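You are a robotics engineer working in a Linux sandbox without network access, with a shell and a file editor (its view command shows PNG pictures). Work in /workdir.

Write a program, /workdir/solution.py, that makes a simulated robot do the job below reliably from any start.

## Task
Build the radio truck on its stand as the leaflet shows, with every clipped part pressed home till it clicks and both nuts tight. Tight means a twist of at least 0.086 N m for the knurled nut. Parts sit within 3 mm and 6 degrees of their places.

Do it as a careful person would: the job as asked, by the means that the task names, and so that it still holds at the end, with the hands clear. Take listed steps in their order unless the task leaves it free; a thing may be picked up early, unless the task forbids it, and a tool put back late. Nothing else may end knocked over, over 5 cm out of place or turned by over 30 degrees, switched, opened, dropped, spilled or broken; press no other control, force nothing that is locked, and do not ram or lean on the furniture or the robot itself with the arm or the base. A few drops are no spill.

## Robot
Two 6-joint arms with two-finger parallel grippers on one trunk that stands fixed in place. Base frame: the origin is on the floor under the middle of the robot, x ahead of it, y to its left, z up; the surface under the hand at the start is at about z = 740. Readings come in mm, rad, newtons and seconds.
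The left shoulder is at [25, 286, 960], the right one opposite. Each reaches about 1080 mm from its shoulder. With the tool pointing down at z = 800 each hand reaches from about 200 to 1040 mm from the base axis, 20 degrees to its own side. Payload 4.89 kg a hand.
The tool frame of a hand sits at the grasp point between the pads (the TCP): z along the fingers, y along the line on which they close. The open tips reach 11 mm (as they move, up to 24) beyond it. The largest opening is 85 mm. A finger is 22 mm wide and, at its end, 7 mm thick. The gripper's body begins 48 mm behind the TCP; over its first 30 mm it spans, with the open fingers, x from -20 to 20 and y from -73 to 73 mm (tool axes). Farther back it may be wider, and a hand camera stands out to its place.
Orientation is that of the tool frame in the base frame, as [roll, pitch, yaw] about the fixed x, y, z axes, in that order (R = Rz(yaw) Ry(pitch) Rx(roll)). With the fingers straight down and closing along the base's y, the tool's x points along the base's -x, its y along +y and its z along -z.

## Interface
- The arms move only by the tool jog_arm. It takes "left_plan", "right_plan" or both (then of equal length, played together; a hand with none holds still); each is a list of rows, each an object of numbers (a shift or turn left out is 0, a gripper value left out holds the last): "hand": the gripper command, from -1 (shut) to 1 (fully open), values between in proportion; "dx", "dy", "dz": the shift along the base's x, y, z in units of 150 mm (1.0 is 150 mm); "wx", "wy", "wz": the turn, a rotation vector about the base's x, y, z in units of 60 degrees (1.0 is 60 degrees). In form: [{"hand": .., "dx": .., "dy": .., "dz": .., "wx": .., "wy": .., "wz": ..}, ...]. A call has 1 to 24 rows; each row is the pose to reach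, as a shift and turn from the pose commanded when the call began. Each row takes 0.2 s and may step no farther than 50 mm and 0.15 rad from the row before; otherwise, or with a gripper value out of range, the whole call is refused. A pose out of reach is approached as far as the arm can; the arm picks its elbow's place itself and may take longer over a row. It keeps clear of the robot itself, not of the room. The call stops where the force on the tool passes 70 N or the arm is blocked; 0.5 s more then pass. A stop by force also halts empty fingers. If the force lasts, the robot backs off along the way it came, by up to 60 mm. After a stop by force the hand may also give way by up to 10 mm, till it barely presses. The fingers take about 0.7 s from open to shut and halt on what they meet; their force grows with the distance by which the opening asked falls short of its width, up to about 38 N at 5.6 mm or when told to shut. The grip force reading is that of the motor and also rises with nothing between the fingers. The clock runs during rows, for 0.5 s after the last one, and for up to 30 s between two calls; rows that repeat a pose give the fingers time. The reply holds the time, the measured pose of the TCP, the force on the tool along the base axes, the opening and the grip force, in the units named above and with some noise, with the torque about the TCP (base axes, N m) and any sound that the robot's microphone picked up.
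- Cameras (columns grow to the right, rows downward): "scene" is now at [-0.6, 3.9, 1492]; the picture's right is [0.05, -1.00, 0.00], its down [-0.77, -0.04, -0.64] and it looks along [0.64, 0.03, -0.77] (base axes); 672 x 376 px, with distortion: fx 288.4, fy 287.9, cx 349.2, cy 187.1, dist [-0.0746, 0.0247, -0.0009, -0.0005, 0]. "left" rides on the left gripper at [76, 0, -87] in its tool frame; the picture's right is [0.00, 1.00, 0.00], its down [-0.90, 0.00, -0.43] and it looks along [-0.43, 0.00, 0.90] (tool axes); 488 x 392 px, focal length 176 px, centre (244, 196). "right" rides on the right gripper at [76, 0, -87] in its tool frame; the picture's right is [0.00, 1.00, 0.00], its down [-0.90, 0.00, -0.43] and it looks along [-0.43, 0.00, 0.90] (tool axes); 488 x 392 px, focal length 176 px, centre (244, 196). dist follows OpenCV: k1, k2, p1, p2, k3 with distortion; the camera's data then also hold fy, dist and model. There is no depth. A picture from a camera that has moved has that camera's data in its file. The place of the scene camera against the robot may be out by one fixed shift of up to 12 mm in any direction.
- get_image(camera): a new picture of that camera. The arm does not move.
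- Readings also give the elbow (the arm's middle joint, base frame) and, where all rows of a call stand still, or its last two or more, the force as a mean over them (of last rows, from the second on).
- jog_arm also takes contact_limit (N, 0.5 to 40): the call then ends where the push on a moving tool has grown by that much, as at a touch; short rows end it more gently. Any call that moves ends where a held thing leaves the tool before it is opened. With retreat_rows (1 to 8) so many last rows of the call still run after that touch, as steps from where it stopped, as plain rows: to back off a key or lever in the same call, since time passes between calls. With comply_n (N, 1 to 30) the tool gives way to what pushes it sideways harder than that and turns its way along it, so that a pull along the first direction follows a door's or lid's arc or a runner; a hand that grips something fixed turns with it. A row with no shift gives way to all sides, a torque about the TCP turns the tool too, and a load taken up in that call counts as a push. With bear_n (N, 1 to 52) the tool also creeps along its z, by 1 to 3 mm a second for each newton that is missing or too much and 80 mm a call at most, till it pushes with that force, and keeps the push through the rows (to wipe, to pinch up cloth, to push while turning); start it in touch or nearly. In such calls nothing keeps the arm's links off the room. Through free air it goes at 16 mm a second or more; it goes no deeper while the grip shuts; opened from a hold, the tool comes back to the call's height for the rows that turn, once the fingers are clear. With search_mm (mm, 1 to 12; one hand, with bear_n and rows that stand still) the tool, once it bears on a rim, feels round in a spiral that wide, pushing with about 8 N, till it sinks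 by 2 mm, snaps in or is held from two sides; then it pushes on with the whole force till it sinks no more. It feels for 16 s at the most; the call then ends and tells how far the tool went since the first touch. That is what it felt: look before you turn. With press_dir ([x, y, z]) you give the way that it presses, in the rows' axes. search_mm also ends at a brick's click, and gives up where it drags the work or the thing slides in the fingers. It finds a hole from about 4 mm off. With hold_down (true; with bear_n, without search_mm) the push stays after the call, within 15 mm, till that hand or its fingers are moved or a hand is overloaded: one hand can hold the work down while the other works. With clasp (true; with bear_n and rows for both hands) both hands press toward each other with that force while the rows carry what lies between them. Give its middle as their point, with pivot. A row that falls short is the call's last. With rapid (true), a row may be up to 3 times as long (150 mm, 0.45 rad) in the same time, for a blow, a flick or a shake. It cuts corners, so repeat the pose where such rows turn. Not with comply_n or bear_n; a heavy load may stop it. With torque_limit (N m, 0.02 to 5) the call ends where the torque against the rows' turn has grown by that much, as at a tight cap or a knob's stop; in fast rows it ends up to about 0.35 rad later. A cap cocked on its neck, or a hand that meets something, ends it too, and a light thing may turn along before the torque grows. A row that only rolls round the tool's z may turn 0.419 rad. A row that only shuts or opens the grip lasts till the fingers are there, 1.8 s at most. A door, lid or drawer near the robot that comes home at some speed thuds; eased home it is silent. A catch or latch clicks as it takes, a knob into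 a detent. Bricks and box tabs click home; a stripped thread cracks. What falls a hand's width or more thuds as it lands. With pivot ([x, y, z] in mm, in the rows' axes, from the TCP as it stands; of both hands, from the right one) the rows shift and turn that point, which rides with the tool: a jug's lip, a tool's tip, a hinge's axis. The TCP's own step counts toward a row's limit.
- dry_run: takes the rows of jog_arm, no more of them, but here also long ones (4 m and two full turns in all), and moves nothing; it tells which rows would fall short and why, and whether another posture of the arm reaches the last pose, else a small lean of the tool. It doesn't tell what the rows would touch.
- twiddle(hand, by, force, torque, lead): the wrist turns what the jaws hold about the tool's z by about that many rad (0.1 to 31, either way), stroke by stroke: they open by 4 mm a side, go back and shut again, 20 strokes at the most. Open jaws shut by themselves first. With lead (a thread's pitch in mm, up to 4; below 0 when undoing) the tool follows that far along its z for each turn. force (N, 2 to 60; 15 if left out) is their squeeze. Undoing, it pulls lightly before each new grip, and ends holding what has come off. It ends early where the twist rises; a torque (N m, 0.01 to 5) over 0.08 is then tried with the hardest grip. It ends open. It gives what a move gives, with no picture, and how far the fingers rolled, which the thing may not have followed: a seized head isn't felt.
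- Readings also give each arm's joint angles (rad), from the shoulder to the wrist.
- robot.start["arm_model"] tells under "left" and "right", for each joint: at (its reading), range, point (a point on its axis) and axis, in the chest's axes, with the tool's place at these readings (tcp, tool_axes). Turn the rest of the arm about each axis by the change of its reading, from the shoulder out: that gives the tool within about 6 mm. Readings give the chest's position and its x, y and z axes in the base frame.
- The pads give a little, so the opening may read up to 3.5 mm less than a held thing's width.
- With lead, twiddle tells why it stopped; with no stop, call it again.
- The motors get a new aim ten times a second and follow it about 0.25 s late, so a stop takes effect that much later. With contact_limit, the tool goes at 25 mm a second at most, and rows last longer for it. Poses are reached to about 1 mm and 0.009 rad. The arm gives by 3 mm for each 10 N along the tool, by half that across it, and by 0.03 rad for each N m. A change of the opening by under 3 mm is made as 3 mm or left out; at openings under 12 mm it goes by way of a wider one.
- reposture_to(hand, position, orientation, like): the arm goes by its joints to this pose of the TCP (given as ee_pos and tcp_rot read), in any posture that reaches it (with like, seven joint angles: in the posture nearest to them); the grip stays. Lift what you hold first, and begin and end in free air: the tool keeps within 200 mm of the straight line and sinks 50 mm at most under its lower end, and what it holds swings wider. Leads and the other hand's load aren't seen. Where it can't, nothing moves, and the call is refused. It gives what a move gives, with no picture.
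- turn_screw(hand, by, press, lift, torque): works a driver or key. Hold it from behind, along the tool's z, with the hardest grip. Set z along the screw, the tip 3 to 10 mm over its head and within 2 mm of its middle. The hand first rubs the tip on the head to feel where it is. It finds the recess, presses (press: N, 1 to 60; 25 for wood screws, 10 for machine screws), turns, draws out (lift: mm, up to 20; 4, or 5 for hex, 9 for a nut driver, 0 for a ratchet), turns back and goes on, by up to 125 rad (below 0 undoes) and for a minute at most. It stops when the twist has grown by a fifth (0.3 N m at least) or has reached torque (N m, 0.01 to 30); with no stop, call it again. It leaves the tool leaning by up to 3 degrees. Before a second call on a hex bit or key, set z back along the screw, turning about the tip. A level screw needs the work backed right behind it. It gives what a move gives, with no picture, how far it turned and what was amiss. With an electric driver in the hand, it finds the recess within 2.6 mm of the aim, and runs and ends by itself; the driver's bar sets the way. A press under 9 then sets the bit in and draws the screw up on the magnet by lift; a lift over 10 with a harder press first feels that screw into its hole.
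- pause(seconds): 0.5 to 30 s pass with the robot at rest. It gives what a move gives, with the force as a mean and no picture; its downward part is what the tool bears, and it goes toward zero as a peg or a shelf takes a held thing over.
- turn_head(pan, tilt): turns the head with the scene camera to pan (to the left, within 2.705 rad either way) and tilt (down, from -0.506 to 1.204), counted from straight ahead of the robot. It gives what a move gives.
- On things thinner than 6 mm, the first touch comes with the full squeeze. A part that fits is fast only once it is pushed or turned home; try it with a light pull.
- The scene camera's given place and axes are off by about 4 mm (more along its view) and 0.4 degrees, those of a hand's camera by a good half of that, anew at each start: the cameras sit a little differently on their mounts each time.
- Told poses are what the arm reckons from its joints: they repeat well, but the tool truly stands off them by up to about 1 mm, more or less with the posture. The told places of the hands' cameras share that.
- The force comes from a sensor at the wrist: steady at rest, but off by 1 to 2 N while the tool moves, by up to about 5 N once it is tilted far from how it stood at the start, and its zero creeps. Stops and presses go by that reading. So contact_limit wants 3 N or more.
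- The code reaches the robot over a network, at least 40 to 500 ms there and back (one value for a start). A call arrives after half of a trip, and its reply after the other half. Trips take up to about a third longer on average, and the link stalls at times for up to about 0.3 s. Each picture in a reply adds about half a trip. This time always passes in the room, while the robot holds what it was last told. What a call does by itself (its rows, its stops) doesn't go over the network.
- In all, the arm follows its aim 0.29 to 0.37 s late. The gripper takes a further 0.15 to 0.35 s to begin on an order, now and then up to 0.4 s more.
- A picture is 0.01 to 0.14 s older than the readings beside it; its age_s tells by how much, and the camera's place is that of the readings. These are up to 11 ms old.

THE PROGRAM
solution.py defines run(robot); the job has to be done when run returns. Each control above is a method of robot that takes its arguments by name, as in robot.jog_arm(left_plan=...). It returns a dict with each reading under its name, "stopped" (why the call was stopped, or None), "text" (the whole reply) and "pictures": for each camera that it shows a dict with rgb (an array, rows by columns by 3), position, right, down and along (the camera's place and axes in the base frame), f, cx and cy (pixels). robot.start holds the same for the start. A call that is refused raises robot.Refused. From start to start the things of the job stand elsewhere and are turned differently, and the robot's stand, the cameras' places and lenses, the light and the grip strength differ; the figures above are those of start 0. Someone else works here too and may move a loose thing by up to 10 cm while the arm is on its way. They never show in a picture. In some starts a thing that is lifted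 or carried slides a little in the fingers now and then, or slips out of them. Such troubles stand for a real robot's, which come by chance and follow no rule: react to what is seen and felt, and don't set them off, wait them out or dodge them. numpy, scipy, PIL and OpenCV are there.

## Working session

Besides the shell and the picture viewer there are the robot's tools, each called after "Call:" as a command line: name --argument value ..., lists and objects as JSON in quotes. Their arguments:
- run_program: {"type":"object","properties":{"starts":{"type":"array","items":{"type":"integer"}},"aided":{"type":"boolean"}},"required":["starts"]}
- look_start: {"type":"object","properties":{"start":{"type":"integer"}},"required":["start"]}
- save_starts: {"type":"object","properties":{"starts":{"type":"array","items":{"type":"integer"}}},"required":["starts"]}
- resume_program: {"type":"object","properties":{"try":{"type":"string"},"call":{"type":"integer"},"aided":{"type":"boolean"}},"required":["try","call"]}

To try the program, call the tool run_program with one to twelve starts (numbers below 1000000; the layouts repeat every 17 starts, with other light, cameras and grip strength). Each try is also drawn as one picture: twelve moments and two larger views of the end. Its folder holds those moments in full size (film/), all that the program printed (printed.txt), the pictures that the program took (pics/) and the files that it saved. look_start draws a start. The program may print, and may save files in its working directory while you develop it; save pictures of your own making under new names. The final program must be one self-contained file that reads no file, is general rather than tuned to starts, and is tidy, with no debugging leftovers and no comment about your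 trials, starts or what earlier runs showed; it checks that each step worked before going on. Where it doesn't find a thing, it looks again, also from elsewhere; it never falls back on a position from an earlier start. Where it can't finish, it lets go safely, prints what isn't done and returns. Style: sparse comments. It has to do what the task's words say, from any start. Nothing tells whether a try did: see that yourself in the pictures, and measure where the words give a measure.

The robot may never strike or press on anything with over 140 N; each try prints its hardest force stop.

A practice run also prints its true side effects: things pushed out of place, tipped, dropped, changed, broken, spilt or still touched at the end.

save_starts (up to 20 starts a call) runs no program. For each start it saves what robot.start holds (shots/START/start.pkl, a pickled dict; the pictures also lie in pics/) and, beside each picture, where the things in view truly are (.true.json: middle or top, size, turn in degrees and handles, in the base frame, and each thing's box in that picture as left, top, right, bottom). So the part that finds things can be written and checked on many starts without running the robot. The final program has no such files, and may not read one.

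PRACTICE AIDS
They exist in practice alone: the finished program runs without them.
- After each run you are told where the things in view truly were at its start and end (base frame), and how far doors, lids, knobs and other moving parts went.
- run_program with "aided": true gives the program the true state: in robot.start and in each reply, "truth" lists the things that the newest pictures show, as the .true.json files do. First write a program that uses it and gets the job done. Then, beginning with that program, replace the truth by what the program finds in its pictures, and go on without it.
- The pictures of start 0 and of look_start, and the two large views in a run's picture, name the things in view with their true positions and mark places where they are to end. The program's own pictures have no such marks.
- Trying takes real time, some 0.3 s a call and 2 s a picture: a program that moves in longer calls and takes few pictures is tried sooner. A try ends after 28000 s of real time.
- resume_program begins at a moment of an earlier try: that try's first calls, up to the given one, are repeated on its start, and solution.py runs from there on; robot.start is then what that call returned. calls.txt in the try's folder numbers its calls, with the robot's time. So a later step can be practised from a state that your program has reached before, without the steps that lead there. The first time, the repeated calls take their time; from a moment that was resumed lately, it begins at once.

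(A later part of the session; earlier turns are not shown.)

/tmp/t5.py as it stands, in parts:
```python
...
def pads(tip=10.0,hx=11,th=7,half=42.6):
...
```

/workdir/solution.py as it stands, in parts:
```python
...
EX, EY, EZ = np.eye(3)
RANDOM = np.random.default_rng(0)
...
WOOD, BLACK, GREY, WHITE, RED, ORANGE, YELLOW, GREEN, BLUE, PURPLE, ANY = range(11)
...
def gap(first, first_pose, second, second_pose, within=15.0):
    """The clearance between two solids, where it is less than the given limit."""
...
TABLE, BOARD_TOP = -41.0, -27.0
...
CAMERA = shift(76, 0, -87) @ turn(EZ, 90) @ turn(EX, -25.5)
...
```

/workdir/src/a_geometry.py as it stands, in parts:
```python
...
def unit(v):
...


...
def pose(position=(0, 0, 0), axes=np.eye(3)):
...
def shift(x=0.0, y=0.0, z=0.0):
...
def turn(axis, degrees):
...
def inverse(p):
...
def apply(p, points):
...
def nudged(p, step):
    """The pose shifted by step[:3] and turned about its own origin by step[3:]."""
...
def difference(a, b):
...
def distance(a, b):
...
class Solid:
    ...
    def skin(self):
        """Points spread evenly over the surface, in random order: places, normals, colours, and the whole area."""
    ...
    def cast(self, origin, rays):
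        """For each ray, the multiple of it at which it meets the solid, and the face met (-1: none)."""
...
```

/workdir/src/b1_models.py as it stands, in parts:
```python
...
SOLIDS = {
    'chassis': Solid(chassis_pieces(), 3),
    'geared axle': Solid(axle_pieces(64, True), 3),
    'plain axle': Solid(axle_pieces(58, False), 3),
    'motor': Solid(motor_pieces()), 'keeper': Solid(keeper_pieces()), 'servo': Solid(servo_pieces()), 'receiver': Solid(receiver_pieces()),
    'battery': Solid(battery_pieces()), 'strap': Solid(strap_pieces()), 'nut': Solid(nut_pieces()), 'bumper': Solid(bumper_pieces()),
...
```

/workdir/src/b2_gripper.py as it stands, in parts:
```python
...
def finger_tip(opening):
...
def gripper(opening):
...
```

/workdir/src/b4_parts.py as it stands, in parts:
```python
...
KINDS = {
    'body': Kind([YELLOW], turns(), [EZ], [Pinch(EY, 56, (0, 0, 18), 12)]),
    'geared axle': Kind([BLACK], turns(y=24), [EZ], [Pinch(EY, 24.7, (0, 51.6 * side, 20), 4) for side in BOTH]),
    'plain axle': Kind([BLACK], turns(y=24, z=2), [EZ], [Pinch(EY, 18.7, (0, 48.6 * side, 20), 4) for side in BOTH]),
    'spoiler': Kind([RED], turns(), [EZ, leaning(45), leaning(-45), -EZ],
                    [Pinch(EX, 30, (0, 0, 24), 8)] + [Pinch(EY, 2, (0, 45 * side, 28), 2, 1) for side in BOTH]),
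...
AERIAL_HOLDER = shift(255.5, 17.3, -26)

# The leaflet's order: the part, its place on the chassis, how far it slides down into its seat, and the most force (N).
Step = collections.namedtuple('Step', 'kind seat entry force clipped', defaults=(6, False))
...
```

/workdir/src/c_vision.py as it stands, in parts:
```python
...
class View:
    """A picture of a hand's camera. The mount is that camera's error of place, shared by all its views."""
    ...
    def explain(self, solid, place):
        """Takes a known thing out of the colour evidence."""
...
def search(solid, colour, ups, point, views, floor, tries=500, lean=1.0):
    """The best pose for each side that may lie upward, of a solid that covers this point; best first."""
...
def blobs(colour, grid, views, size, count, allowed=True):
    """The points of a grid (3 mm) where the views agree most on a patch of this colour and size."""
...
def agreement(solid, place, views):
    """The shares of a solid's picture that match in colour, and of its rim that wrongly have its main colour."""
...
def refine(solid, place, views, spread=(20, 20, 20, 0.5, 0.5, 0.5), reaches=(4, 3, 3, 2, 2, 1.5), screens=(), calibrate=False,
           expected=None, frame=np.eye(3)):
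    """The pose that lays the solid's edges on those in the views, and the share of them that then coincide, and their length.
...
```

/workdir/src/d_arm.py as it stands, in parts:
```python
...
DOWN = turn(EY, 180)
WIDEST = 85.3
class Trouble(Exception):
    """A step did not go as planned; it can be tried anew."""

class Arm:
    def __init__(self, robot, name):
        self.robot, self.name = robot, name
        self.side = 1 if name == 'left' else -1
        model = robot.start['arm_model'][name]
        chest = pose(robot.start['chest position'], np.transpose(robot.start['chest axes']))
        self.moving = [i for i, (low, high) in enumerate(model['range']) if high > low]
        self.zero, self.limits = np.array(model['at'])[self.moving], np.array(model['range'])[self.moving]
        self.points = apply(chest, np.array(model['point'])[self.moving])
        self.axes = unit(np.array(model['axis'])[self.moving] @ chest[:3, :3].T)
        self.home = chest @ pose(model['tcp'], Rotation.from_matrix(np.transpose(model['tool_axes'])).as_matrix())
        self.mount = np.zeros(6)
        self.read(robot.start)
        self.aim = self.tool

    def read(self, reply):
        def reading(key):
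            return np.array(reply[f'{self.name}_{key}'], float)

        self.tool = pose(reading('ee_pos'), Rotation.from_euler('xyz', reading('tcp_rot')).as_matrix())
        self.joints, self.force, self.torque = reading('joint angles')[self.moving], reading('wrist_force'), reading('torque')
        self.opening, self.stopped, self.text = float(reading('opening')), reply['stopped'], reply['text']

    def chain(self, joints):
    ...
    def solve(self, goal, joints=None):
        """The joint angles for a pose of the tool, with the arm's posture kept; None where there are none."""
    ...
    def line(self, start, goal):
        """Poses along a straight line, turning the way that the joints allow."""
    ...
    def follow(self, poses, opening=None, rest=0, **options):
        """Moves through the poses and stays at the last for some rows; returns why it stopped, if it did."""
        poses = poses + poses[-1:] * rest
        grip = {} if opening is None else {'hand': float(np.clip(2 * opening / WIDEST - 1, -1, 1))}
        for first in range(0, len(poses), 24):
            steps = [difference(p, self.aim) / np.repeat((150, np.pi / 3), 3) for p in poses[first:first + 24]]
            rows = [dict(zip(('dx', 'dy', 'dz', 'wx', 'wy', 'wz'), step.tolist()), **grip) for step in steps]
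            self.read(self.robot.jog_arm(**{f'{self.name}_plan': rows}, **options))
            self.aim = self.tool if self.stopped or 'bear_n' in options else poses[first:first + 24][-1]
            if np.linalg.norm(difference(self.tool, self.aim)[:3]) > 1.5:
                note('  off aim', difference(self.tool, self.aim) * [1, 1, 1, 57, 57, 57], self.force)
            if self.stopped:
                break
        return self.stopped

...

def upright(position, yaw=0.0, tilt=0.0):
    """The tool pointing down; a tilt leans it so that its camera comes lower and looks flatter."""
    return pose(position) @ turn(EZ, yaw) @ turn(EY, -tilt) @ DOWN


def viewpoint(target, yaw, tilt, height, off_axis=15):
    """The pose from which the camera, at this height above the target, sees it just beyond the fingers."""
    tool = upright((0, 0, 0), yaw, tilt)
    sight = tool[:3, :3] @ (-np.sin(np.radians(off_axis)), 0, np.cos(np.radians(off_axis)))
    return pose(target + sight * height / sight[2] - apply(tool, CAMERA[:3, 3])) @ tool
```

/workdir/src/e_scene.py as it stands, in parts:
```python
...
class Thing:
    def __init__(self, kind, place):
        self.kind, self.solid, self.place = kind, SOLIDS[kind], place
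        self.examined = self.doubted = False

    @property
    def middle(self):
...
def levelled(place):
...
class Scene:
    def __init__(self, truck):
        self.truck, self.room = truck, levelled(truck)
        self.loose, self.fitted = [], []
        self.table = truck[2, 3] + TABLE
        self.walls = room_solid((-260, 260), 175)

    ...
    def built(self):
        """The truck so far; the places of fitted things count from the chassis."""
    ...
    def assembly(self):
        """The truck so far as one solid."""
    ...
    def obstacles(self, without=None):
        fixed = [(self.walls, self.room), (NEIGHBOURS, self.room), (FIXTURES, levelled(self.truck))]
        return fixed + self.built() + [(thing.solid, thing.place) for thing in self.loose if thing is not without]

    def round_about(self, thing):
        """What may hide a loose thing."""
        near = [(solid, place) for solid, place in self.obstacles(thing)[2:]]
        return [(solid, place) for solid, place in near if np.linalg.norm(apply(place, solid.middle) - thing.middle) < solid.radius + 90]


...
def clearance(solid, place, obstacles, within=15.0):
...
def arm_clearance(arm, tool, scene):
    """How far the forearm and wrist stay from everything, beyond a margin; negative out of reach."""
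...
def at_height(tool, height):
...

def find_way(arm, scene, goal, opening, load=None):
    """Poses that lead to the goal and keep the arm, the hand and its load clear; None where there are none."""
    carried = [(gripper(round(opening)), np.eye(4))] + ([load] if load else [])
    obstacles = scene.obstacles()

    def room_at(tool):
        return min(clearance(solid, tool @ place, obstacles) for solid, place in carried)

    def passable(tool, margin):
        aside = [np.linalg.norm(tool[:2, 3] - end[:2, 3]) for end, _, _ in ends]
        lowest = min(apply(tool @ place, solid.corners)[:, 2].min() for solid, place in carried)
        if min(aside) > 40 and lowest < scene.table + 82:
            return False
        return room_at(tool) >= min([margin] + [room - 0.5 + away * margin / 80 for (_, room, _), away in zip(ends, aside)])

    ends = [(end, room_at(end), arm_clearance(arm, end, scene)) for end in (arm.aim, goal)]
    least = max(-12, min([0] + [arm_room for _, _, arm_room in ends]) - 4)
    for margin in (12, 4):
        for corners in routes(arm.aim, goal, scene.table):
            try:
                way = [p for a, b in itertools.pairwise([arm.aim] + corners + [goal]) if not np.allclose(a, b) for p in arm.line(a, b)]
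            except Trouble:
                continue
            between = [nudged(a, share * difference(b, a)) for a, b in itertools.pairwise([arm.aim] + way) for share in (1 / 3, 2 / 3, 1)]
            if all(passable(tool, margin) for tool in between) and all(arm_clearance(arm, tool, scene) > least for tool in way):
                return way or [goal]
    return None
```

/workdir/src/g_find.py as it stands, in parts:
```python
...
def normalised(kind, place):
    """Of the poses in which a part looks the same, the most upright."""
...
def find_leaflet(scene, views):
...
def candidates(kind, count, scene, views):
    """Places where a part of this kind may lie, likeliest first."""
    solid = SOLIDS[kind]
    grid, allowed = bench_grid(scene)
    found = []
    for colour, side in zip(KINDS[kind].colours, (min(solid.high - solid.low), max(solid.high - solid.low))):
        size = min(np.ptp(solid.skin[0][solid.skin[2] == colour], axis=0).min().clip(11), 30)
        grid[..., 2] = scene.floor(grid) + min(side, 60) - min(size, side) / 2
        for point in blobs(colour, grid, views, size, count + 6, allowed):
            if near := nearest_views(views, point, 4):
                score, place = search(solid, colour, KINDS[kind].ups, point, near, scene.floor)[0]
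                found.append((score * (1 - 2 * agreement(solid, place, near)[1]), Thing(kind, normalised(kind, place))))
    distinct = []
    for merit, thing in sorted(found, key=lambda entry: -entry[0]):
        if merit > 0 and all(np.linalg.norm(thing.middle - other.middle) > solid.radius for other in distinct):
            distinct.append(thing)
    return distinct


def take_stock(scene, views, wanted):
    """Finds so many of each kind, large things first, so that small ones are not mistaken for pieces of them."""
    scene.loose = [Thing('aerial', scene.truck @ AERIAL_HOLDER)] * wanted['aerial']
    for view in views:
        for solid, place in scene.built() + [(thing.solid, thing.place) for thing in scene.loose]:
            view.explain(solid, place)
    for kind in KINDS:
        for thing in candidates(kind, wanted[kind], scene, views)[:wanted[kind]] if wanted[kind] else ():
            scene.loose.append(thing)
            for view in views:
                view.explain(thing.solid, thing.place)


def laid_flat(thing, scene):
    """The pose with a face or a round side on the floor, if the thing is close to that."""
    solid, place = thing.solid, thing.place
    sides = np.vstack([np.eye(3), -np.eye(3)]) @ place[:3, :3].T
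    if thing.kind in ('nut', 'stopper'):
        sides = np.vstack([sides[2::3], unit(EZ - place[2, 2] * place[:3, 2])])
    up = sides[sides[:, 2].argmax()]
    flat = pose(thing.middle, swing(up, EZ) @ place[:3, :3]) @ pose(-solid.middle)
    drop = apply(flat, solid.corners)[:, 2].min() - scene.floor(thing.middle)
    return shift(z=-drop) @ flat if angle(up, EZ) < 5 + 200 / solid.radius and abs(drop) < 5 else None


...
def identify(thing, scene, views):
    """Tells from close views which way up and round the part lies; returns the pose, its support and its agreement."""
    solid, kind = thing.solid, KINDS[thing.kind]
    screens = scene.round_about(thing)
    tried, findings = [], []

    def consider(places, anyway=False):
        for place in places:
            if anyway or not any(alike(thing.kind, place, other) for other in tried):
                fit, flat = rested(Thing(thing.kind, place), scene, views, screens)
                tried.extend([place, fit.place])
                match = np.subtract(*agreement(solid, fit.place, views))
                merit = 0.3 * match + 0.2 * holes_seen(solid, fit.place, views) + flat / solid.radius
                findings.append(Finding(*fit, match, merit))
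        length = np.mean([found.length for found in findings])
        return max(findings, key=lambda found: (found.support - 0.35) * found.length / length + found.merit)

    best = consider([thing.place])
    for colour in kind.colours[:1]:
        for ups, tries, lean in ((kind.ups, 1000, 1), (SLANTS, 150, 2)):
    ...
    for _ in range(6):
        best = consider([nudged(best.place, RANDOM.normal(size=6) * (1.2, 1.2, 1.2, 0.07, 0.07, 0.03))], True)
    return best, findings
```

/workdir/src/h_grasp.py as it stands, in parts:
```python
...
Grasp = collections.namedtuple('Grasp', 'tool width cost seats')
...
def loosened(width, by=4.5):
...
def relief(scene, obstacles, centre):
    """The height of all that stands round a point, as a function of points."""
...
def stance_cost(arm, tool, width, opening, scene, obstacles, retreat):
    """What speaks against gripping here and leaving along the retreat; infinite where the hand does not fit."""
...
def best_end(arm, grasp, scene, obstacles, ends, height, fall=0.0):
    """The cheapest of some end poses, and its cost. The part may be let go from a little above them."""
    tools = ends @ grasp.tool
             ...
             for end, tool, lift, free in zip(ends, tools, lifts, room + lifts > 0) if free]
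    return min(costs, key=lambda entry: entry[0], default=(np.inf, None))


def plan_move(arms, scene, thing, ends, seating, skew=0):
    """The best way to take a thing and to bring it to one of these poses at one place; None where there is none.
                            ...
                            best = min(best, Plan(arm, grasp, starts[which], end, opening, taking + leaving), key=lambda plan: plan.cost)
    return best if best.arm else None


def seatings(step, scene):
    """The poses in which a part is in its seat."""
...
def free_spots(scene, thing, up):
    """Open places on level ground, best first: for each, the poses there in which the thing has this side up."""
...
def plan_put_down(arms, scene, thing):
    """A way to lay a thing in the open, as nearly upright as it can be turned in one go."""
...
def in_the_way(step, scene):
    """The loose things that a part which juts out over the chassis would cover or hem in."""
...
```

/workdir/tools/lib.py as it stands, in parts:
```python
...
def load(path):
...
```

```bash
cd /workdir; python - <<'E'
p='src/d_arm.py'; s=open(p).read()
s=s.replace("""class Arm:
    def __init__(self, robot, name):
        self.robot, self.name = robot, name
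""","""# What a hand holds, where in the tool's frame, and how wide it is between the pads.
Load = collections.namedtuple('Load', 'thing held width')


class Arm:
    def __init__(self, robot, name, sounds):
        self.robot, self.name, self.sounds = robot, name, sounds
""")
s=s.replace("""        self.mount = np.zeros(6)
        self.read(robot.start)""","""        self.mount, self.load = np.zeros(6), None
        self.read(robot.start)""")
s=s.replace("""        self.joints, self.force, self.torque = reading('joint angles')[self.moving], reading('wrist_force'), reading('torque')
        self.opening, self.stopped, self.text = float(reading('opening')), reply['stopped'], reply['text']
""","""        self.joints, self.force = reading('joint angles')[self.moving], reading('wrist_force')
        self.opening, self.stopped = float(reading('opening')), reply['stopped']

    def ask(self, control, **arguments):
        try:
            reply = getattr(self.robot, control)(**arguments)
        except self.robot.Refused as refusal:
            raise Trouble(f'the robot refused a move: {refusal}') from refusal
        self.read(reply)
        self.sounds += [sound for line in reply['text'].splitlines() if line.startswith('heard') for sound in ('snap', 'pop') if sound in line]
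        return reply
""")
old=s[s.index("            self.read(self.robot.jog_arm"):s.index("def upright")]
new='''            self.ask('jog_arm', **{f'{self.name}_plan': rows}, **options)
            self.aim = self.tool if self.stopped or 'bear_n' in options else poses[first:first + 24][-1]
            if distance(self.tool, self.aim) > 1.5: note('  off aim', difference(self.tool, self.aim) * [1, 1, 1, 57, 57, 57], self.force)
            if self.load and self.opening < self.load.width - 4.5:
                kind, self.load = self.load.thing.kind, None
                raise Trouble(f'the {kind} has slipped out of the fingers')
            if self.stopped:
                break
        return self.stopped

    def move(self, goal, opening=None, rest=0, **options):
        return self.follow(self.line(self.aim, goal), opening, rest, **options)

    def rise(self, height):
        self.move(shift(z=height) @ self.aim, rest=1)

    def settle(self, goal):
        """In free air: steers the measured pose onto the goal."""
        self.move(goal, rest=1)
        error = difference(goal, self.tool)
        if np.linalg.norm(error[:3]) > 1.2 or np.linalg.norm(error[3:]) > 0.015:
            self.aim = self.tool
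            self.move(goal, rest=1)
            note('settled', error * [1, 1, 1, 57, 57, 57], difference(self.tool, goal) * [1, 1, 1, 57, 57, 57])

    def bear(self, force, rest=4, **options):
        self.follow([self.aim], rest=rest, bear_n=force, press_dir=[0, 0, -1], **options)

    def grip(self, opening):
        self.follow([self.aim], opening)

    def look(self):
        picture = self.ask('get_image', camera=self.name)['pictures'][self.name]
        return View(picture, self.mount, self.tool, self.opening)


'''
s=s.replace(old,new)
s=s.replace("def viewpoint(target, yaw, tilt, height, off_axis=15):","def viewpoint(target, yaw, tilt, height, aside=0):")
s=s.replace("    sight = tool[:3, :3] @ (-np.sin(np.radians(off_axis)), 0, np.cos(np.radians(off_axis)))","    sight = tool[:3, :3] @ (-0.27, np.tan(np.radians(aside)), 1)")
open(p,'w').write(s)

p='src/e_scene.py'; s=open(p).read()
s=s.replace("        self.examined = self.doubted = False\n","        self.examined = False\n")
s=s.replace("        self.loose, self.fitted = [], []\n","        self.loose, self.fitted, self.mistaken, self.busy_hand = [], [], [], []\n")
s=s.replace("        return fixed + self.built() + [(thing.solid","        return fixed + self.built() + self.busy_hand + [(thing.solid")
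s=s.replace("""    def round_about(self""","""    def doubts(self, thing):
        \"\"\"How often such a thing has been looked for here in vain.\"\"\"
        return sum(other.kind == thing.kind and np.linalg.norm(other.middle - thing.middle) < 12 for other in self.mistaken)

    def round_about(self""")
s=s.replace("def find_way(arm, scene, goal, opening, load=None):","def find_way(arm, scene, goal, opening):")
s=s.replace("([load] if load else [])","([(arm.load.thing.solid, arm.load.held)] if arm.load else [])")
open(p,'w').write(s)

p='src/g_find.py'; s=open(p).read()
s=s.replace("""                found.append((score * (1 - 2 * agreement(solid, place, near)[1]), Thing(kind, normalised(kind, place))))
""","""                thing = Thing(kind, normalised(kind, place))
                found.append((score * (1 - 2 * agreement(solid, place, near)[1]) * 0.3 ** scene.doubts(thing), thing))
""")
old=s[s.index("def take_stock"):s.index("def laid_flat")]
new='''def take_stock(scene, views):
    """Finds the parts that are not yet fitted, large ones first, so that small ones are not mistaken for pieces of them."""
    wanted = collections.Counter(step.kind for step in STEPS) - collections.Counter(thing.kind for thing in scene.fitted)
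    standing = Thing('aerial', scene.truck @ AERIAL_HOLDER)
    scene.loose = [standing] if wanted['aerial'] and scene.doubts(standing) % 2 == 0 else []
    wanted['aerial'] -= len(scene.loose)
    for view in views:
        for solid, place in scene.built() + [(thing.solid, thing.place) for thing in scene.loose]:
            view.explain(solid, place)
    for kind in KINDS:
        for thing in candidates(kind, wanted[kind], scene, views)[:wanted[kind]] if wanted[kind] else ():
            scene.loose.append(thing)
            for view in views:
                view.explain(thing.solid, thing.place)


'''
s=s.replace(old,new)
s=s.replace("    return best, findings\n","    return best\n")
s=s.replace("""part lies; returns the pose, its support and its agreement.\"\"\"""","""part lies.\"\"\"""")
open(p,'w').write(s)
E
mv src/f_look.py src/i_look.py; mv src/i_build.py src/j_build.py
cat > src/i_look.py <<'E'


# ---------------------------------------------------------------- looking

def parking(arm):
    return upright((320, 350 * arm.side, 1100))


class Looker:
    def __init__(self, robot):
        self.sounds = []
        self.arms = [Arm(robot, 'left', self.sounds), Arm(robot, 'right', self.sounds)]
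        self.scene = None

    def other(self, arm):
        return self.arms[arm is self.arms[0]]

    def park(self, arm):
        if distance(arm.aim, parking(arm)) > 5:
            self.go(arm, parking(arm), WIDEST)

    def travel(self, arm, goal, opening=None):
        self.park(self.other(arm))
        self.go(arm, goal, opening, 2)

    def go(self, arm, goal, opening=None, rest=0):
        way = find_way(arm, self.scene, goal, arm.opening if opening is None else opening)
        if way is None:
            raise Trouble(f'the {arm.name} arm has no clear way')
        if arm.follow(way, opening, rest):
            raise Trouble(f'the {arm.name} arm was stopped: {arm.stopped}')

    def can_stand(self, arm, tool):
        return clearance(gripper(85), tool, self.scene.obstacles()) > 12 and arm_clearance(arm, tool, self.scene) > 5

    def look_from(self, arm, tool):
        self.travel(arm, tool, WIDEST)
        return arm.look()

    def tour(self, arm, stations):
        """A view from the first pose of each station at which the arm can stand."""
        tools = [next((tool for tool in station if self.can_stand(arm, tool)), None) for station in stations]
        return [self.look_from(arm, tool) for tool in tools if tool is not None]

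    def find_truck(self):
        chassis = SOLIDS['chassis']
        table = 740.0
        grid = np.stack(np.meshgrid(np.arange(300, 950, 3.0), np.arange(-450, 450, 3.0), [table - TABLE]), -1)[:, :, 0]
        for x, y in ((480, 200), (400, 170), (560, 260)):
            for arm in self.arms:
                arm.move(at_height(arm.aim, table + 310), WIDEST)
                arm.move(upright((x, y * arm.side, table + 310)), rest=1)
            views = [arm.look() for arm in self.arms]
            places = [search(chassis, GREY, [EZ], point, views, lambda _: table - TABLE + chassis.low[2], 2000, 0)[0][1]
                      for point in blobs(GREY, grid, views, 60, 5)]
            scores = [np.subtract(*agreement(chassis, place, views)) for place in places]
            if max(scores, default=0) > 0.5:
                place = places[np.argmax(scores)]
                return place if place[0, 1] > 0 else place @ turn(EZ, 180)
        raise Trouble('the chassis is not to be seen')

    def round_truck(self, arm):
        stations = ((-140, 20, 180), (-85, 28, 165), (-30, 0, 260), (25, 15, 185), (80, 28, 165), (135, 0, 200))
        return self.tour(arm, [[viewpoint(self.scene.truck[:3, 3], arm.side * (yaw - less * np.sign(yaw)), tilt, height + more)
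                                for more in (0, 60) for less in (0, 15, 30)] for yaw, tilt, height in stations])

    def over_bench(self, arm, varied):
        stations = []
        for row, y in enumerate((-95, 55, 205)):
            for x in (90, 245, 400)[::1 - 2 * (row % 2)]:
                dx, dy, yaw = RANDOM.uniform(-50, 50, 3) * varied
                stations.append([pose(apply(self.scene.room, np.array([share * dx - arm.side * x, y + share * dy, height]))) @
                                 turn(EX, lean * arm.side) @ turn(EZ, share * yaw) @ DOWN
                                 for height in (165, 210) for share in (1, 0) for lean in (0, 10, 20)])
        return self.tour(arm, stations)

    def calibrate(self, arm, views):
        """Views of the chassis from all round place both it and the camera on its mount."""
        scene = self.scene

        def fit(guess):
            arm.mount[:] = 0
            guess = pose((*guess[:2, 3], scene.table - TABLE), levelled(guess)[:3, :3])
            found = refine(SOLIDS['chassis'], guess, views, (9, 9, 0.7, 0.001, 0.001, 0.1), (9, 9, 7, 6, 5, 4, 4, 3, 3, 2, 2, 1.5), calibrate=True)
            return found, arm.mount.copy()

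        best, _ = max((fit(scene.truck @ turn(EZ, yaw)) for yaw in (0, -2, 2, -4, 4)), key=lambda entry: entry[0].support)
        best, arm.mount[:] = max((fit(best.place @ turn(EZ, yaw)) for yaw in (0, 180)), key=lambda entry: entry[0].support)
        scene.truck, scene.room, scene.table = best.place, levelled(best.place), best.place[2, 3] + TABLE
        note('calibrated', arm.name, fmt(best.place), round(best.support, 2), arm.mount * [1, 1, 1, 57, 57, 57])

    def survey(self, first=False):
        views = []
        for arm in self.arms[::-1]:
            near = self.round_truck(arm)
            if first:
                self.calibrate(arm, near)
            views += near + self.over_bench(arm, not first)
        if first:
            find_leaflet(self.scene, views)
        take_stock(self.scene, views)
        note('SURVEY', views[0].index, views[-1].index, [(t.kind, apply(inverse(self.scene.room), t.middle).round().astype(int).tolist()) for t in self.scene.loose])

    def viewpoints(self, arm, thing):
        """Up to three poses that show a thing from close by and from well apart."""
        yaws, tilts, asides, mores = np.array(list(itertools.product(range(-180, 180, 15), (22, 10, 0), (0, -30, 30), (0, 45)))).T
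        tools = [viewpoint(thing.middle, yaw, tilt, 135 + 0.6 * thing.solid.radius + more, aside) for yaw, tilt, aside, more in zip(yaws, tilts, asides, mores)]
        eyes = np.array([apply(tool, CAMERA[:3, 3]) for tool in tools])
        sights, screens = unit(eyes - thing.middle), self.scene.round_about(thing)
        costs = 0.5 * (22 - tilts) + 0.4 * abs(asides) + 0.4 * mores + 0.05 * abs(yaws + 20 * arm.side) + RANDOM.uniform(0, 3, len(tools))
        marks = apply(thing.place, thing.solid.skin[0][:40])

        @functools.cache
        def hindrance(index):
            if not self.can_stand(arm, tools[index]):
                return np.inf
            hidden = [solid.cast(apply(inverse(place), eyes[index]), (marks - eyes[index]) @ place[:3, :3])[0] < 0.98 for solid, place in screens]
            return 60 * np.any(hidden, axis=0).mean()

        chosen, apart = [], np.full(len(tools), 60.0)
        for _ in range(3):
            possible = (index for index in np.argsort(costs - apart) if apart[index] > 15 and np.isfinite(hindrance(index)))
            best = min(itertools.islice(possible, 20), key=lambda index: costs[index] - apart[index] + hindrance(index), default=None)
            if best is not None:
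                chosen.append(tools[best])
                apart = np.minimum(apart, np.degrees(np.arccos((sights @ sights[best]).clip(-1, 1))))
        chosen.sort(key=lambda tool: arm.solve(tool)[5])
        return chosen if arm.joints[5] < 0 else chosen[::-1]

    def close_views(self, thing):
        for arm in sorted(self.arms, key=lambda arm: arm.side * (self.scene.truck[1, 3] - thing.middle[1])):
            if len(tools := self.viewpoints(arm, thing)) > 1:
                return [self.look_from(arm, tool) for tool in tools]
        raise Trouble(f'the {thing.kind} lies where it cannot be seen well')

    def examine(self, thing):
        """Tells whether the thing is there, and notes exactly how it and its close neighbours lie."""
        scene = self.scene
        if not thing.examined:
            views = self.close_views(thing)
            found = identify(thing, scene, views)
            note('examine', thing.kind, [v.index for v in views], fmt(inverse(scene.room) @ found.place), f's{found.support:.2f} m{found.match:.2f}', 'moved', round(np.linalg.norm(thing.middle - Thing(thing.kind, found.place).middle), 1))
            if convincing(thing.kind, found, scene.doubts(thing)):
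                thing.place, thing.examined = found.place, True
                for other in scene.loose:
                    if not other.examined and gap(thing.solid, thing.place, other.solid, other.place, 45) < 45:
                        found = identify(other, scene, views)
                        other.place = found.place if convincing(other.kind, found, 0) else other.place
            else:
                scene.mistaken.append(thing)
                scene.loose.remove(thing)
        return thing.examined

    def locate(self, kind):
        for _ in range(5):
            things = [thing for thing in self.scene.loose if thing.kind == kind]
            if things and self.examine(best := max(things, key=lambda thing: round(thing.place[2, 2], 1) + 0.01 * thing.examined)):
                return best
            self.survey()
        raise Trouble(f'the {kind} is not to be found')
E
cat >> src/g_find.py <<'E'


def convincing(kind, found, doubts):
    """A place that stays the likeliest after more and more surveys is judged more leniently."""
    return found.support > 0.45 - 0.04 * doubts and (kind == 'aerial' or found.match > 0.15 - 0.07 * doubts)
E
cat > src/j_build.py <<'E'


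# ---------------------------------------------------------------- handling

SLIDES = [np.array([x, 0, z, 0, pitch, 0]) for x in (0, -4, 4) for z in (0, -4, 4, 8) for pitch in (0, -0.2, 0.2)]
THREAD = 4.4
TIGHT = 0.125


class Handler(Looker):
    def pick(self, thing, plan):
        arm, grasp = plan.arm, plan.grasp
        tool = plan.start @ grasp.tool
        self.travel(arm, tool @ shift(z=-40), plan.opening)
        view = arm.look()
        fit = refine(thing.solid, thing.place, [view], (1.5, 1.5, 0.4, 0.005, 0.005, 0.02), (4, 3, 2, 2, 1.5), self.scene.round_about(thing))
        note('hover', view.index, difference(fit.place, thing.place) * [1, 1, 1, 57, 57, 57], f's{fit.support:.2f} l{fit.length:.0f}', np.round(agreement(thing.solid, fit.place, [view]), 2))
        thing.examined = False
        if fit.support < 0.35 or distance(fit.place, thing.place) > 3:
            raise Trouble(f'the {thing.kind} has been moved')
        tool = pose(fit.place[:3, 3] - thing.place[:3, 3]) @ tool
        arm.settle(tool @ shift(z=-36))
        if arm.move(tool, rest=1, contact_limit=6) and distance(arm.tool, tool) > 3:
            arm.move(arm.aim @ shift(z=-30))
            raise Trouble(f'the fingers met something on the way to the {thing.kind}')
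        short = apply(inverse(arm.tool), tool[:3, 3]) * (1, 0, 1)
        arm.grip(0)
        note('gripped', arm.opening, grasp.width, short, arm.force)
        if not -4.5 < arm.opening - grasp.width < 2.5:
            self.release(arm, plan.opening)
            raise Trouble(f'the fingers did not close on the {thing.kind}')
        arm.load = Load(thing, pose(short) @ inverse(grasp.tool), grasp.width)
        self.scene.loose.remove(thing)
        self.scene.mistaken += [Thing(thing.kind, thing.place)] * (thing.kind == 'aerial')
        arm.rise(25)

    def release(self, arm, opening=None):
        load, arm.load = arm.load, None
        arm.grip(opening or loosened(load.width))
        arm.rise(45)
        arm.aim = arm.tool

    def sight_load(self, arm, view):
        """Finds where the held part now sits between the pads."""
        thing, held, _ = arm.load

        def merit(fit):
            moved = difference(inverse(view.tool) @ fit.place, held)
            return fit.support + 0.3 * np.subtract(*agreement(thing.solid, fit.place, [view])) - 0.015 * np.linalg.norm(moved * (1, 1, 1, 20, 20, 20))

        fits = [refine(thing.solid, view.tool @ nudged(held, slide), [view], (1.5, 0.3, 1.5, 0.02, 0.04, 0.02), (4, 3, 2, 2, 1.5), frame=view.tool[:3, :3])
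                for slide in SLIDES]
        best = max(fits, key=lambda fit: merit(fit) + 0.06 * (fit is fits[0]))
        note('held', view.index, thing.kind, difference(inverse(view.tool) @ best.place, held) * [1, 1, 1, 57, 57, 57], f's{best.support:.2f} l{best.length:.0f}', np.round(agreement(thing.solid, best.place, [view]), 2), 'first' if best is fits[0] else f'SLID {merit(best) - merit(fits[0]):.2f}')
        arm.load = arm.load._replace(held=inverse(view.tool) @ best.place)

    def put_down(self, arm, end):
        thing = arm.load.thing
        self.travel(arm, shift(z=25) @ end @ inverse(arm.load.held))
        self.sight_load(arm, arm.look())
        goal = end @ inverse(arm.load.held)
        arm.settle(shift(z=20) @ goal)
        arm.move(shift(z=-0.5) @ goal, contact_limit=4)
        note('put', fmt(inverse(self.scene.room) @ end), difference(arm.tool, goal)[:3], arm.force)
        thing.place = end
        self.release(arm)
        self.scene.loose.append(thing)

    def lay_open(self, thing):
        """Lays a thing in the open and more nearly upright; if it is hemmed in, one of its neighbours instead."""
        scene = self.scene
        spaces = {other: gap(thing.solid, thing.place, other.solid, other.place, 70) for other in scene.loose if other is not thing and other.kind != 'aerial'}
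        for one in [thing] + sorted((other for other in spaces if spaces[other] < 70), key=spaces.get):
            if not self.examine(one):
                return self.survey()
            if plan := plan_put_down(self.arms, scene, one):
                note('-- lay open', one.kind, plan.arm.name, fmt(plan.grasp.tool), plan.grasp.width, round(plan.cost, 1))
                self.pick(one, plan)
                return self.put_down(plan.arm, plan.end)
        thing.examined = False
        raise Trouble(f'there is no room to take the {thing.kind}')

    def free_hands(self):
        """After a trouble: lifts the hands clear and lays down what they hold."""
        self.scene.busy_hand = []
        for arm in sorted(self.arms, key=lambda arm: bool(arm.load)):
            if arm.aim[2, 3] < self.scene.table + 150:
                arm.rise(35)
            if arm.load:
                self.put_down(arm, resting_place(arm, self.scene))


class Builder(Handler):
    def sight_truck(self, view, screens=()):
        scene = self.scene
        fit = refine(scene.assembly(), scene.truck, [view], (2, 2, 0.3, 0.001, 0.001, 0.02), (5, 3, 2, 2, 1.5), screens)
        note('truck', difference(fit.place, scene.truck) * [1, 1, 1, 57, 57, 57], f's{fit.support:.2f} l{fit.length:.0f}')
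        if fit.support > 0.35:
            scene.truck = fit.place

    def push(self, arm, forces):
        """Presses ever harder till a clip snaps; tells whether one did."""
        for force in forces:
            if 'snap' not in self.sounds:
                arm.bear(force)
                note('  borne', force, fmt(inverse(self.scene.truck) @ arm.tool), arm.force)
        arm.bear(2)
        return 'snap' in self.sounds

    def insert(self, arm, step, end):
        """Lowers the held part into its seat; returns how far above it the part stays."""
        goal = self.scene.truck @ end @ inverse(arm.load.held)
        arm.settle(shift(z=step.entry + 2) @ goal)
        arm.move(shift(z=-4) @ goal, contact_limit=4)
        note('touch', difference(arm.tool, goal)[:3], arm.force)
        arm.bear(6)
        note('borne', difference(arm.tool, goal)[:3], arm.force)
        if arm.tool[2, 3] - goal[2, 3] > step.catch:
            arm.bear(8, search_mm=3)
            note('SEARCHED', difference(arm.tool, goal)[:3], arm.force)
        height = arm.tool[2, 3] - goal[2, 3]
        self.push(arm, range(11, step.force + 1, 3) if height <= step.catch else ())
        return height

    def press_home(self, thing):
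        """Presses a fitted part from above with the shut fingertips; tells whether it snapped in."""
        scene = self.scene
        place = scene.truck @ thing.place
        summit = apply(place, EZ * (200 - thing.solid.cast(200 * EZ, -EZ[None])[0][0]))
        stances = [(arm, upright(summit + (finger_tip(0) + 2) * EZ, yaw)) for arm in self.arms for yaw in range(0, 360, 30)]
        costs = [stance_cost(arm, tool, 0, 0, scene, scene.obstacles(), EZ) + distance(arm.aim, tool) / 100 for arm, tool in stances]
        if not np.isfinite(min(costs)):
            return False
        arm, tool = stances[np.argmin(costs)]
        self.travel(arm, shift(z=35) @ tool, 0)
        arm.settle(shift(z=10) @ tool)
        self.sounds.clear()
        arm.move(shift(z=-8) @ tool, contact_limit=4)
        note('fingertips', difference(arm.tool, tool)[:3] + (0, 0, 2), arm.force)
        snapped = self.push(arm, range(12, 41, 4))
        arm.rise(40)
        arm.aim = arm.tool
        return snapped

    def tighten(self, arm, nut):
        """Runs a nut down its stud till the twist rises, and tries it once more."""
        scene = self.scene
        centre = apply(scene.truck, nut.place[:3, 3])
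        opening = loosened(15.6, 9)
        others = [(solid, place) for solid, place in scene.obstacles() if np.linalg.norm(place[:3, 3] - centre) > 1]
        height = next(z for z in np.arange(-1, 4, 0.5) if z == 3.5 or all(
            clearance(gripper(spread), upright(centre + (z + finger_tip(spread)) * EZ, yaw), others) > 0.7 for yaw in range(0, 180, 15) for spread in (16, 24)))
        tool = min((upright(centre + (height + finger_tip(15.6)) * EZ, yaw) for yaw in range(0, 360, 30)), key=lambda tool: abs(arm.solve(tool)[5]))
        self.go(arm, shift(z=35) @ tool, opening, 1)
        rolled = []
        for _ in range(6):
            tool = pose(tool[:3, 3], arm.tool[:3, :3])
            arm.aim = arm.tool
            arm.move(tool, rest=1, contact_limit=5)
            reply = arm.ask('twiddle', hand=arm.name, by=31, force=15, torque=TIGHT, lead=0.05)
            rolled.append(abs(reply['fingers rolled']))
            note('twiddled', height, rolled, fmt(inverse(scene.truck) @ arm.tool), arm.opening, arm.force)
            if tight := 'torque' in (arm.stopped or '') and rolled[-1] < 0.5:
                break
        arm.aim = arm.tool
        arm.rise(40)
        return tight

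    def hold_down(self, arm):
        """The other hand bears on the body, opposite the aerial's socket, so that it cannot rock and lever off its stoppers."""
        scene, helper = self.scene, self.other(arm)
        point = apply(scene.truck, np.array([-55, -28, DECK + 6]))
        scene.busy_hand = [(gripper(13), arm.aim), (arm.load.thing.solid, arm.aim @ arm.load.held)]
        lean = pose(point) @ turn(scene.truck[:3, 1], -20 * np.sign(scene.truck[:3, 0] @ (arm.tool[:3, 3] - point)))
        tools = [lean @ upright(finger_tip(0) * EZ, yaw) for yaw in range(0, 360, 30)]
        tool = min(tools, key=lambda tool: stance_cost(helper, tool, 0, 0, scene, scene.obstacles(), EZ))
        self.go(helper, shift(z=15) @ tool, 0, 1)
        scene.busy_hand = []
        helper.move(shift(z=-12) @ tool, contact_limit=3)
        helper.bear(7, hold_down=True)
        note('holding', fmt(inverse(scene.truck) @ helper.tool), helper.force)

    def mount(self, step, thing, plan):
        scene, arm = self.scene, plan.arm
        seat = inverse(scene.truck) @ plan.end
        end = shift(z=THREAD * (step.kind == 'nut')) @ seat
        note('-- mount', step.kind, arm.name, fmt(plan.grasp.tool), plan.grasp.width, round(plan.cost, 1))
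        self.pick(thing, plan)
        self.travel(arm, scene.truck @ shift(z=step.entry + 8) @ end @ inverse(arm.load.held))
        if step.kind == 'aerial':
            self.hold_down(arm)
        self.sounds.clear()
        for _ in range(3):
            view = arm.look()
            self.sight_load(arm, view)
            self.sight_truck(view, [(thing.solid, view.tool @ arm.load.held)])
            if self.insert(arm, step, end) <= step.catch or 'snap' in self.sounds:
                break
            arm.move(scene.truck @ shift(z=step.entry + 8) @ end @ inverse(arm.load.held), rest=2)
        else:
            raise Trouble(f'the {step.kind} does not go into its seat')
        self.release(arm)
        if step.kind == 'aerial':
            self.other(arm).rise(40)
            self.park(self.other(arm))
        thing.place = seat
        scene.fitted.append(thing)
        if step.force and 'snap' not in self.sounds and not self.press_home(thing):
            note('!! NO SNAP')
        if step.kind == 'nut' and not self.tighten(arm, thing):
            note('!! NOT TIGHT')
        view = arm.look()
        fit = refine(thing.solid, scene.truck @ seat, [view], (3, 3, 1, 0.05, 0.05, 0.05), screens=scene.built()[:-1])
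        note('seated', view.index, difference(fit.place, scene.truck @ seat) * [1, 1, 1, 57, 57, 57], f's{fit.support:.2f} l{fit.length:.0f}', self.sounds)

    def fit(self, step):
        for _ in range(14):
            try:
                if cluttering := in_the_way(step, self.scene):
                    self.lay_open(cluttering[0])
                    continue
                thing = self.locate(step.kind)
                if plan := plan_move(self.arms, self.scene, thing, seatings(step, self.scene), True):
                    return self.mount(step, thing, plan)
                self.lay_open(thing)
            except Trouble as trouble:
                note('!! TROUBLE', trouble)
                self.free_hands()
        raise Trouble(f'the {step.kind} could not be fitted')

    def build(self):
        if self.scene is None:
            self.scene = Scene(self.find_truck())
            self.survey(first=True)
        while len(self.scene.fitted) < len(STEPS):
            checkpoint(self, len(self.scene.fitted))
            self.fit(STEPS[len(self.scene.fitted)])
        for arm in self.arms:
            self.park(arm)
E
cat >> src/h_grasp.py <<'E'


def resting_place(arm, scene):
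    """Where the thing in a hand can be laid down as it is held."""
    thing, held, width = arm.load
    thing.place, grasp = arm.aim @ held, Grasp(inverse(held), width, 0, False)
    obstacles = scene.obstacles()
    for fall, up in itertools.product((5, 20), sorted(KINDS[thing.kind].ups, key=lambda up: up @ grasp.tool[:3, 2])):
        for ends in itertools.islice(free_spots(scene, thing, up), 4):
            _, end = best_end(arm, grasp, scene, obstacles, ends, relief(scene, obstacles, apply(ends[0], thing.solid.middle)), fall)
            if end is not None:
                return end
    raise Trouble(f'there is no place to lay the {thing.kind} down')
E
python - <<'E'
p='/workdir/src/h_grasp.py'; s=open(p).read()
s=s.replace("    return min(costs, key=lambda entry: entry[0], default=(np.inf, None))","    return min([(np.inf, None)] + costs, key=lambda entry: entry[0])")
open(p,'w').write(s)
p='/workdir/src/b4_parts.py'; s=open(p).read()
old=s[s.index("# The leaflet's order"):]
new='''# The leaflet's order: the part, its place on the chassis, how far it slides down into its seat, how far above the seat
# it may rest before it is pressed, and the force (N) with which a clipped part is pressed while it is still held.
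Step = collections.namedtuple('Step', 'kind seat entry catch force', defaults=(0,))
DECK = 44.0
STEPS = [
    Step('motor', shift(-68, 0.7, 13), 14, 2.5),
    Step('geared axle', shift(-87.7, 0, 13.5), 18, 4),
    Step('plain axle', shift(85.3, 0, 13.5), 18, 4),
    Step('keeper', shift(-88, 0, 27.7), 13, 3.5, 26),
    Step('keeper', shift(85, 0, 27.7), 13, 3.5, 26),
    Step('receiver', shift(55, 15, 8), 6, 2.2, 20),
    Step('servo', shift(55, -15.7, 15), 6, 3, 20),
    Step('battery', shift(-8, 0, 9), 8, 2),
    Step('strap', shift(-8, 0, 18), 16, 3),
    Step('nut', shift(-47, 0, 27.5), 9, 2.5),
    Step('nut', shift(31, 0, 27.5), 9, 2.5),
    Step('bumper', shift(-129, 0, 8), 10, 4, 20),
    Step('bumper', shift(129, 0, 8), 10, 4, 20),
    Step('body', shift(0, 0, DECK), 30, 3),
    Step('stopper', shift(-106, 0, DECK + 6.7), 10, 4.5, 11),
    Step('stopper', shift(104, 0, DECK + 6.7), 10, 4.5, 11),
    Step('aerial', shift(66, 27, DECK - 2), 12, 6, 20),
    Step('lamp bar', shift(4, 0, DECK + 35), 8, 4, 20),
    Step('spoiler', shift(-76, 0, DECK), 8, 4, 20),
]
'''
s=s.replace(old,new); open(p,'w').write(s)
E
cat > dev/rec.py <<'E'

import pickle, time, traceback, os, json, copy
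np.set_printoptions(precision=1, suppress=True, linewidth=170)
LOG = []
NOTES = open('notes.txt', 'w')
def fmt(T): return f"{T[:3,3].round(1)} {Rotation.from_matrix(T[:3,:3]).as_euler('xyz',True).round(1)}"
def note(*a): print(f'[{COUNT[0]}]', *[' '.join(str(x).split()).replace('[ ', '[') for x in a], file=NOTES, flush=True)
COUNT = [0]
class Proxy:
    def __init__(self, robot): self.r = robot; self.start = robot.start; self.Refused = robot.Refused
    def __getattr__(self, name):
        f = getattr(self.r, name)
        def call(**kw):
            reply = f(**kw); COUNT[0] += 1; self.last = reply
            extra = {k: v for k, v in kw.items() if not k.endswith('_plan') and k not in ('camera', 'press_dir', 'hand')}
            lines = [l for l in reply['text'].split('\n') if l and not l.startswith(('left', 'right', 'time', 'chest', 'head', 'stopped', 'truth'))]
            if name == 'get_image': lines = [l for l in lines if 'heard' in l]
            why = (reply['stopped'] or '').replace('the force on the tool changed by as much as was asked','').split('; the comm')[0][:200]
            if why or lines: note('   >', name, extra, why, '|', ' '.join(lines)[:300])
            return reply
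        return call
_plain_look = Arm.look
def _look(self):
    view = _plain_look(self); reply = self.robot.last
    view.index = len(LOG)
    pic = dict(reply['pictures'][self.name]); pic['rgb'] = cv2.imencode('.png', np.asarray(pic['rgb']))[1]
    LOG.append(dict(hand=self.name, pic=pic, tool=self.tool, opening=self.opening, truth=reply.get('truth'), joints=self.joints, call=COUNT[0], state=state(K[0]) if K[0].scene else None))
    return view
Arm.look = _look
K = [None]
def _t(t): return (t.kind, t.place.copy(), t.examined)
def _u(t): x = Thing(t[0], t[1]); x.examined = t[2]; return x
def state(k):
    sc = k.scene
    return dict(call=COUNT[0], truck=sc.truck, room=sc.room, table=sc.table, walls=sc.walls.pieces, loose=[_t(t) for t in sc.loose], fitted=[_t(t) for t in sc.fitted], mistaken=[_t(t) for t in sc.mistaken],
                arms=[{f: copy.copy(getattr(a, f)) for f in ('mount', 'aim', 'tool', 'joints', 'opening')} for a in k.arms], loads=[a.load and (_t(a.load.thing), a.load.held, a.load.width) for a in k.arms])
def unstate(k, st):
    sc = k.scene = Scene(st['truck']); sc.room, sc.table, sc.walls = st['room'], st['table'], Solid(st['walls'], 40)
    sc.loose, sc.fitted, sc.mistaken = ([_u(t) for t in st[key]] for key in ('loose', 'fitted', 'mistaken'))
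    for a, f, l in zip(k.arms, st['arms'], st['loads']): a.__dict__.update(f); a.load = l and Load(_u(l[0]), l[1], l[2])
def dump(k):
    pickle.dump(dict(log=LOG, mount={a.name: a.mount for a in k.arms}, start={key: v for key, v in k.arms[0].robot.start.items() if key != 'pictures'}), open('log.pkl', 'wb'))
def checkpoint(k, name):
    st = dict(state(k), start={key: v for key, v in k.arms[0].robot.start.items() if key != 'pictures'})
    pickle.dump(st, open(f'cp_{name}.pkl', 'wb')); note('======== checkpoint', name, STEPS[name].kind if name in range(len(STEPS)) else '', f'cpu {time.process_time():.0f}')
def restore(robot, path):
    st = pickle.load(open(path, 'rb')); COUNT[0] = st['call']
    robot.start = st['start']; k = K[0] = Builder(robot); unstate(k, st)
    return k
E
cat > dev/full.py <<'E'
def run(robot):
    robot = Proxy(robot); k = K[0] = Builder(robot)
    try: k.build()
    except Exception: note('!! END', traceback.format_exc()[-700:]); print('stopped at', len(k.scene.fitted))
    finally: dump(k)
E
python tools/build.py full; df -h /workdir | tail -1; du -sh runs
```

```text
/dev/vda        252G  3.7G   78G   5% /
2.1G	runs
```

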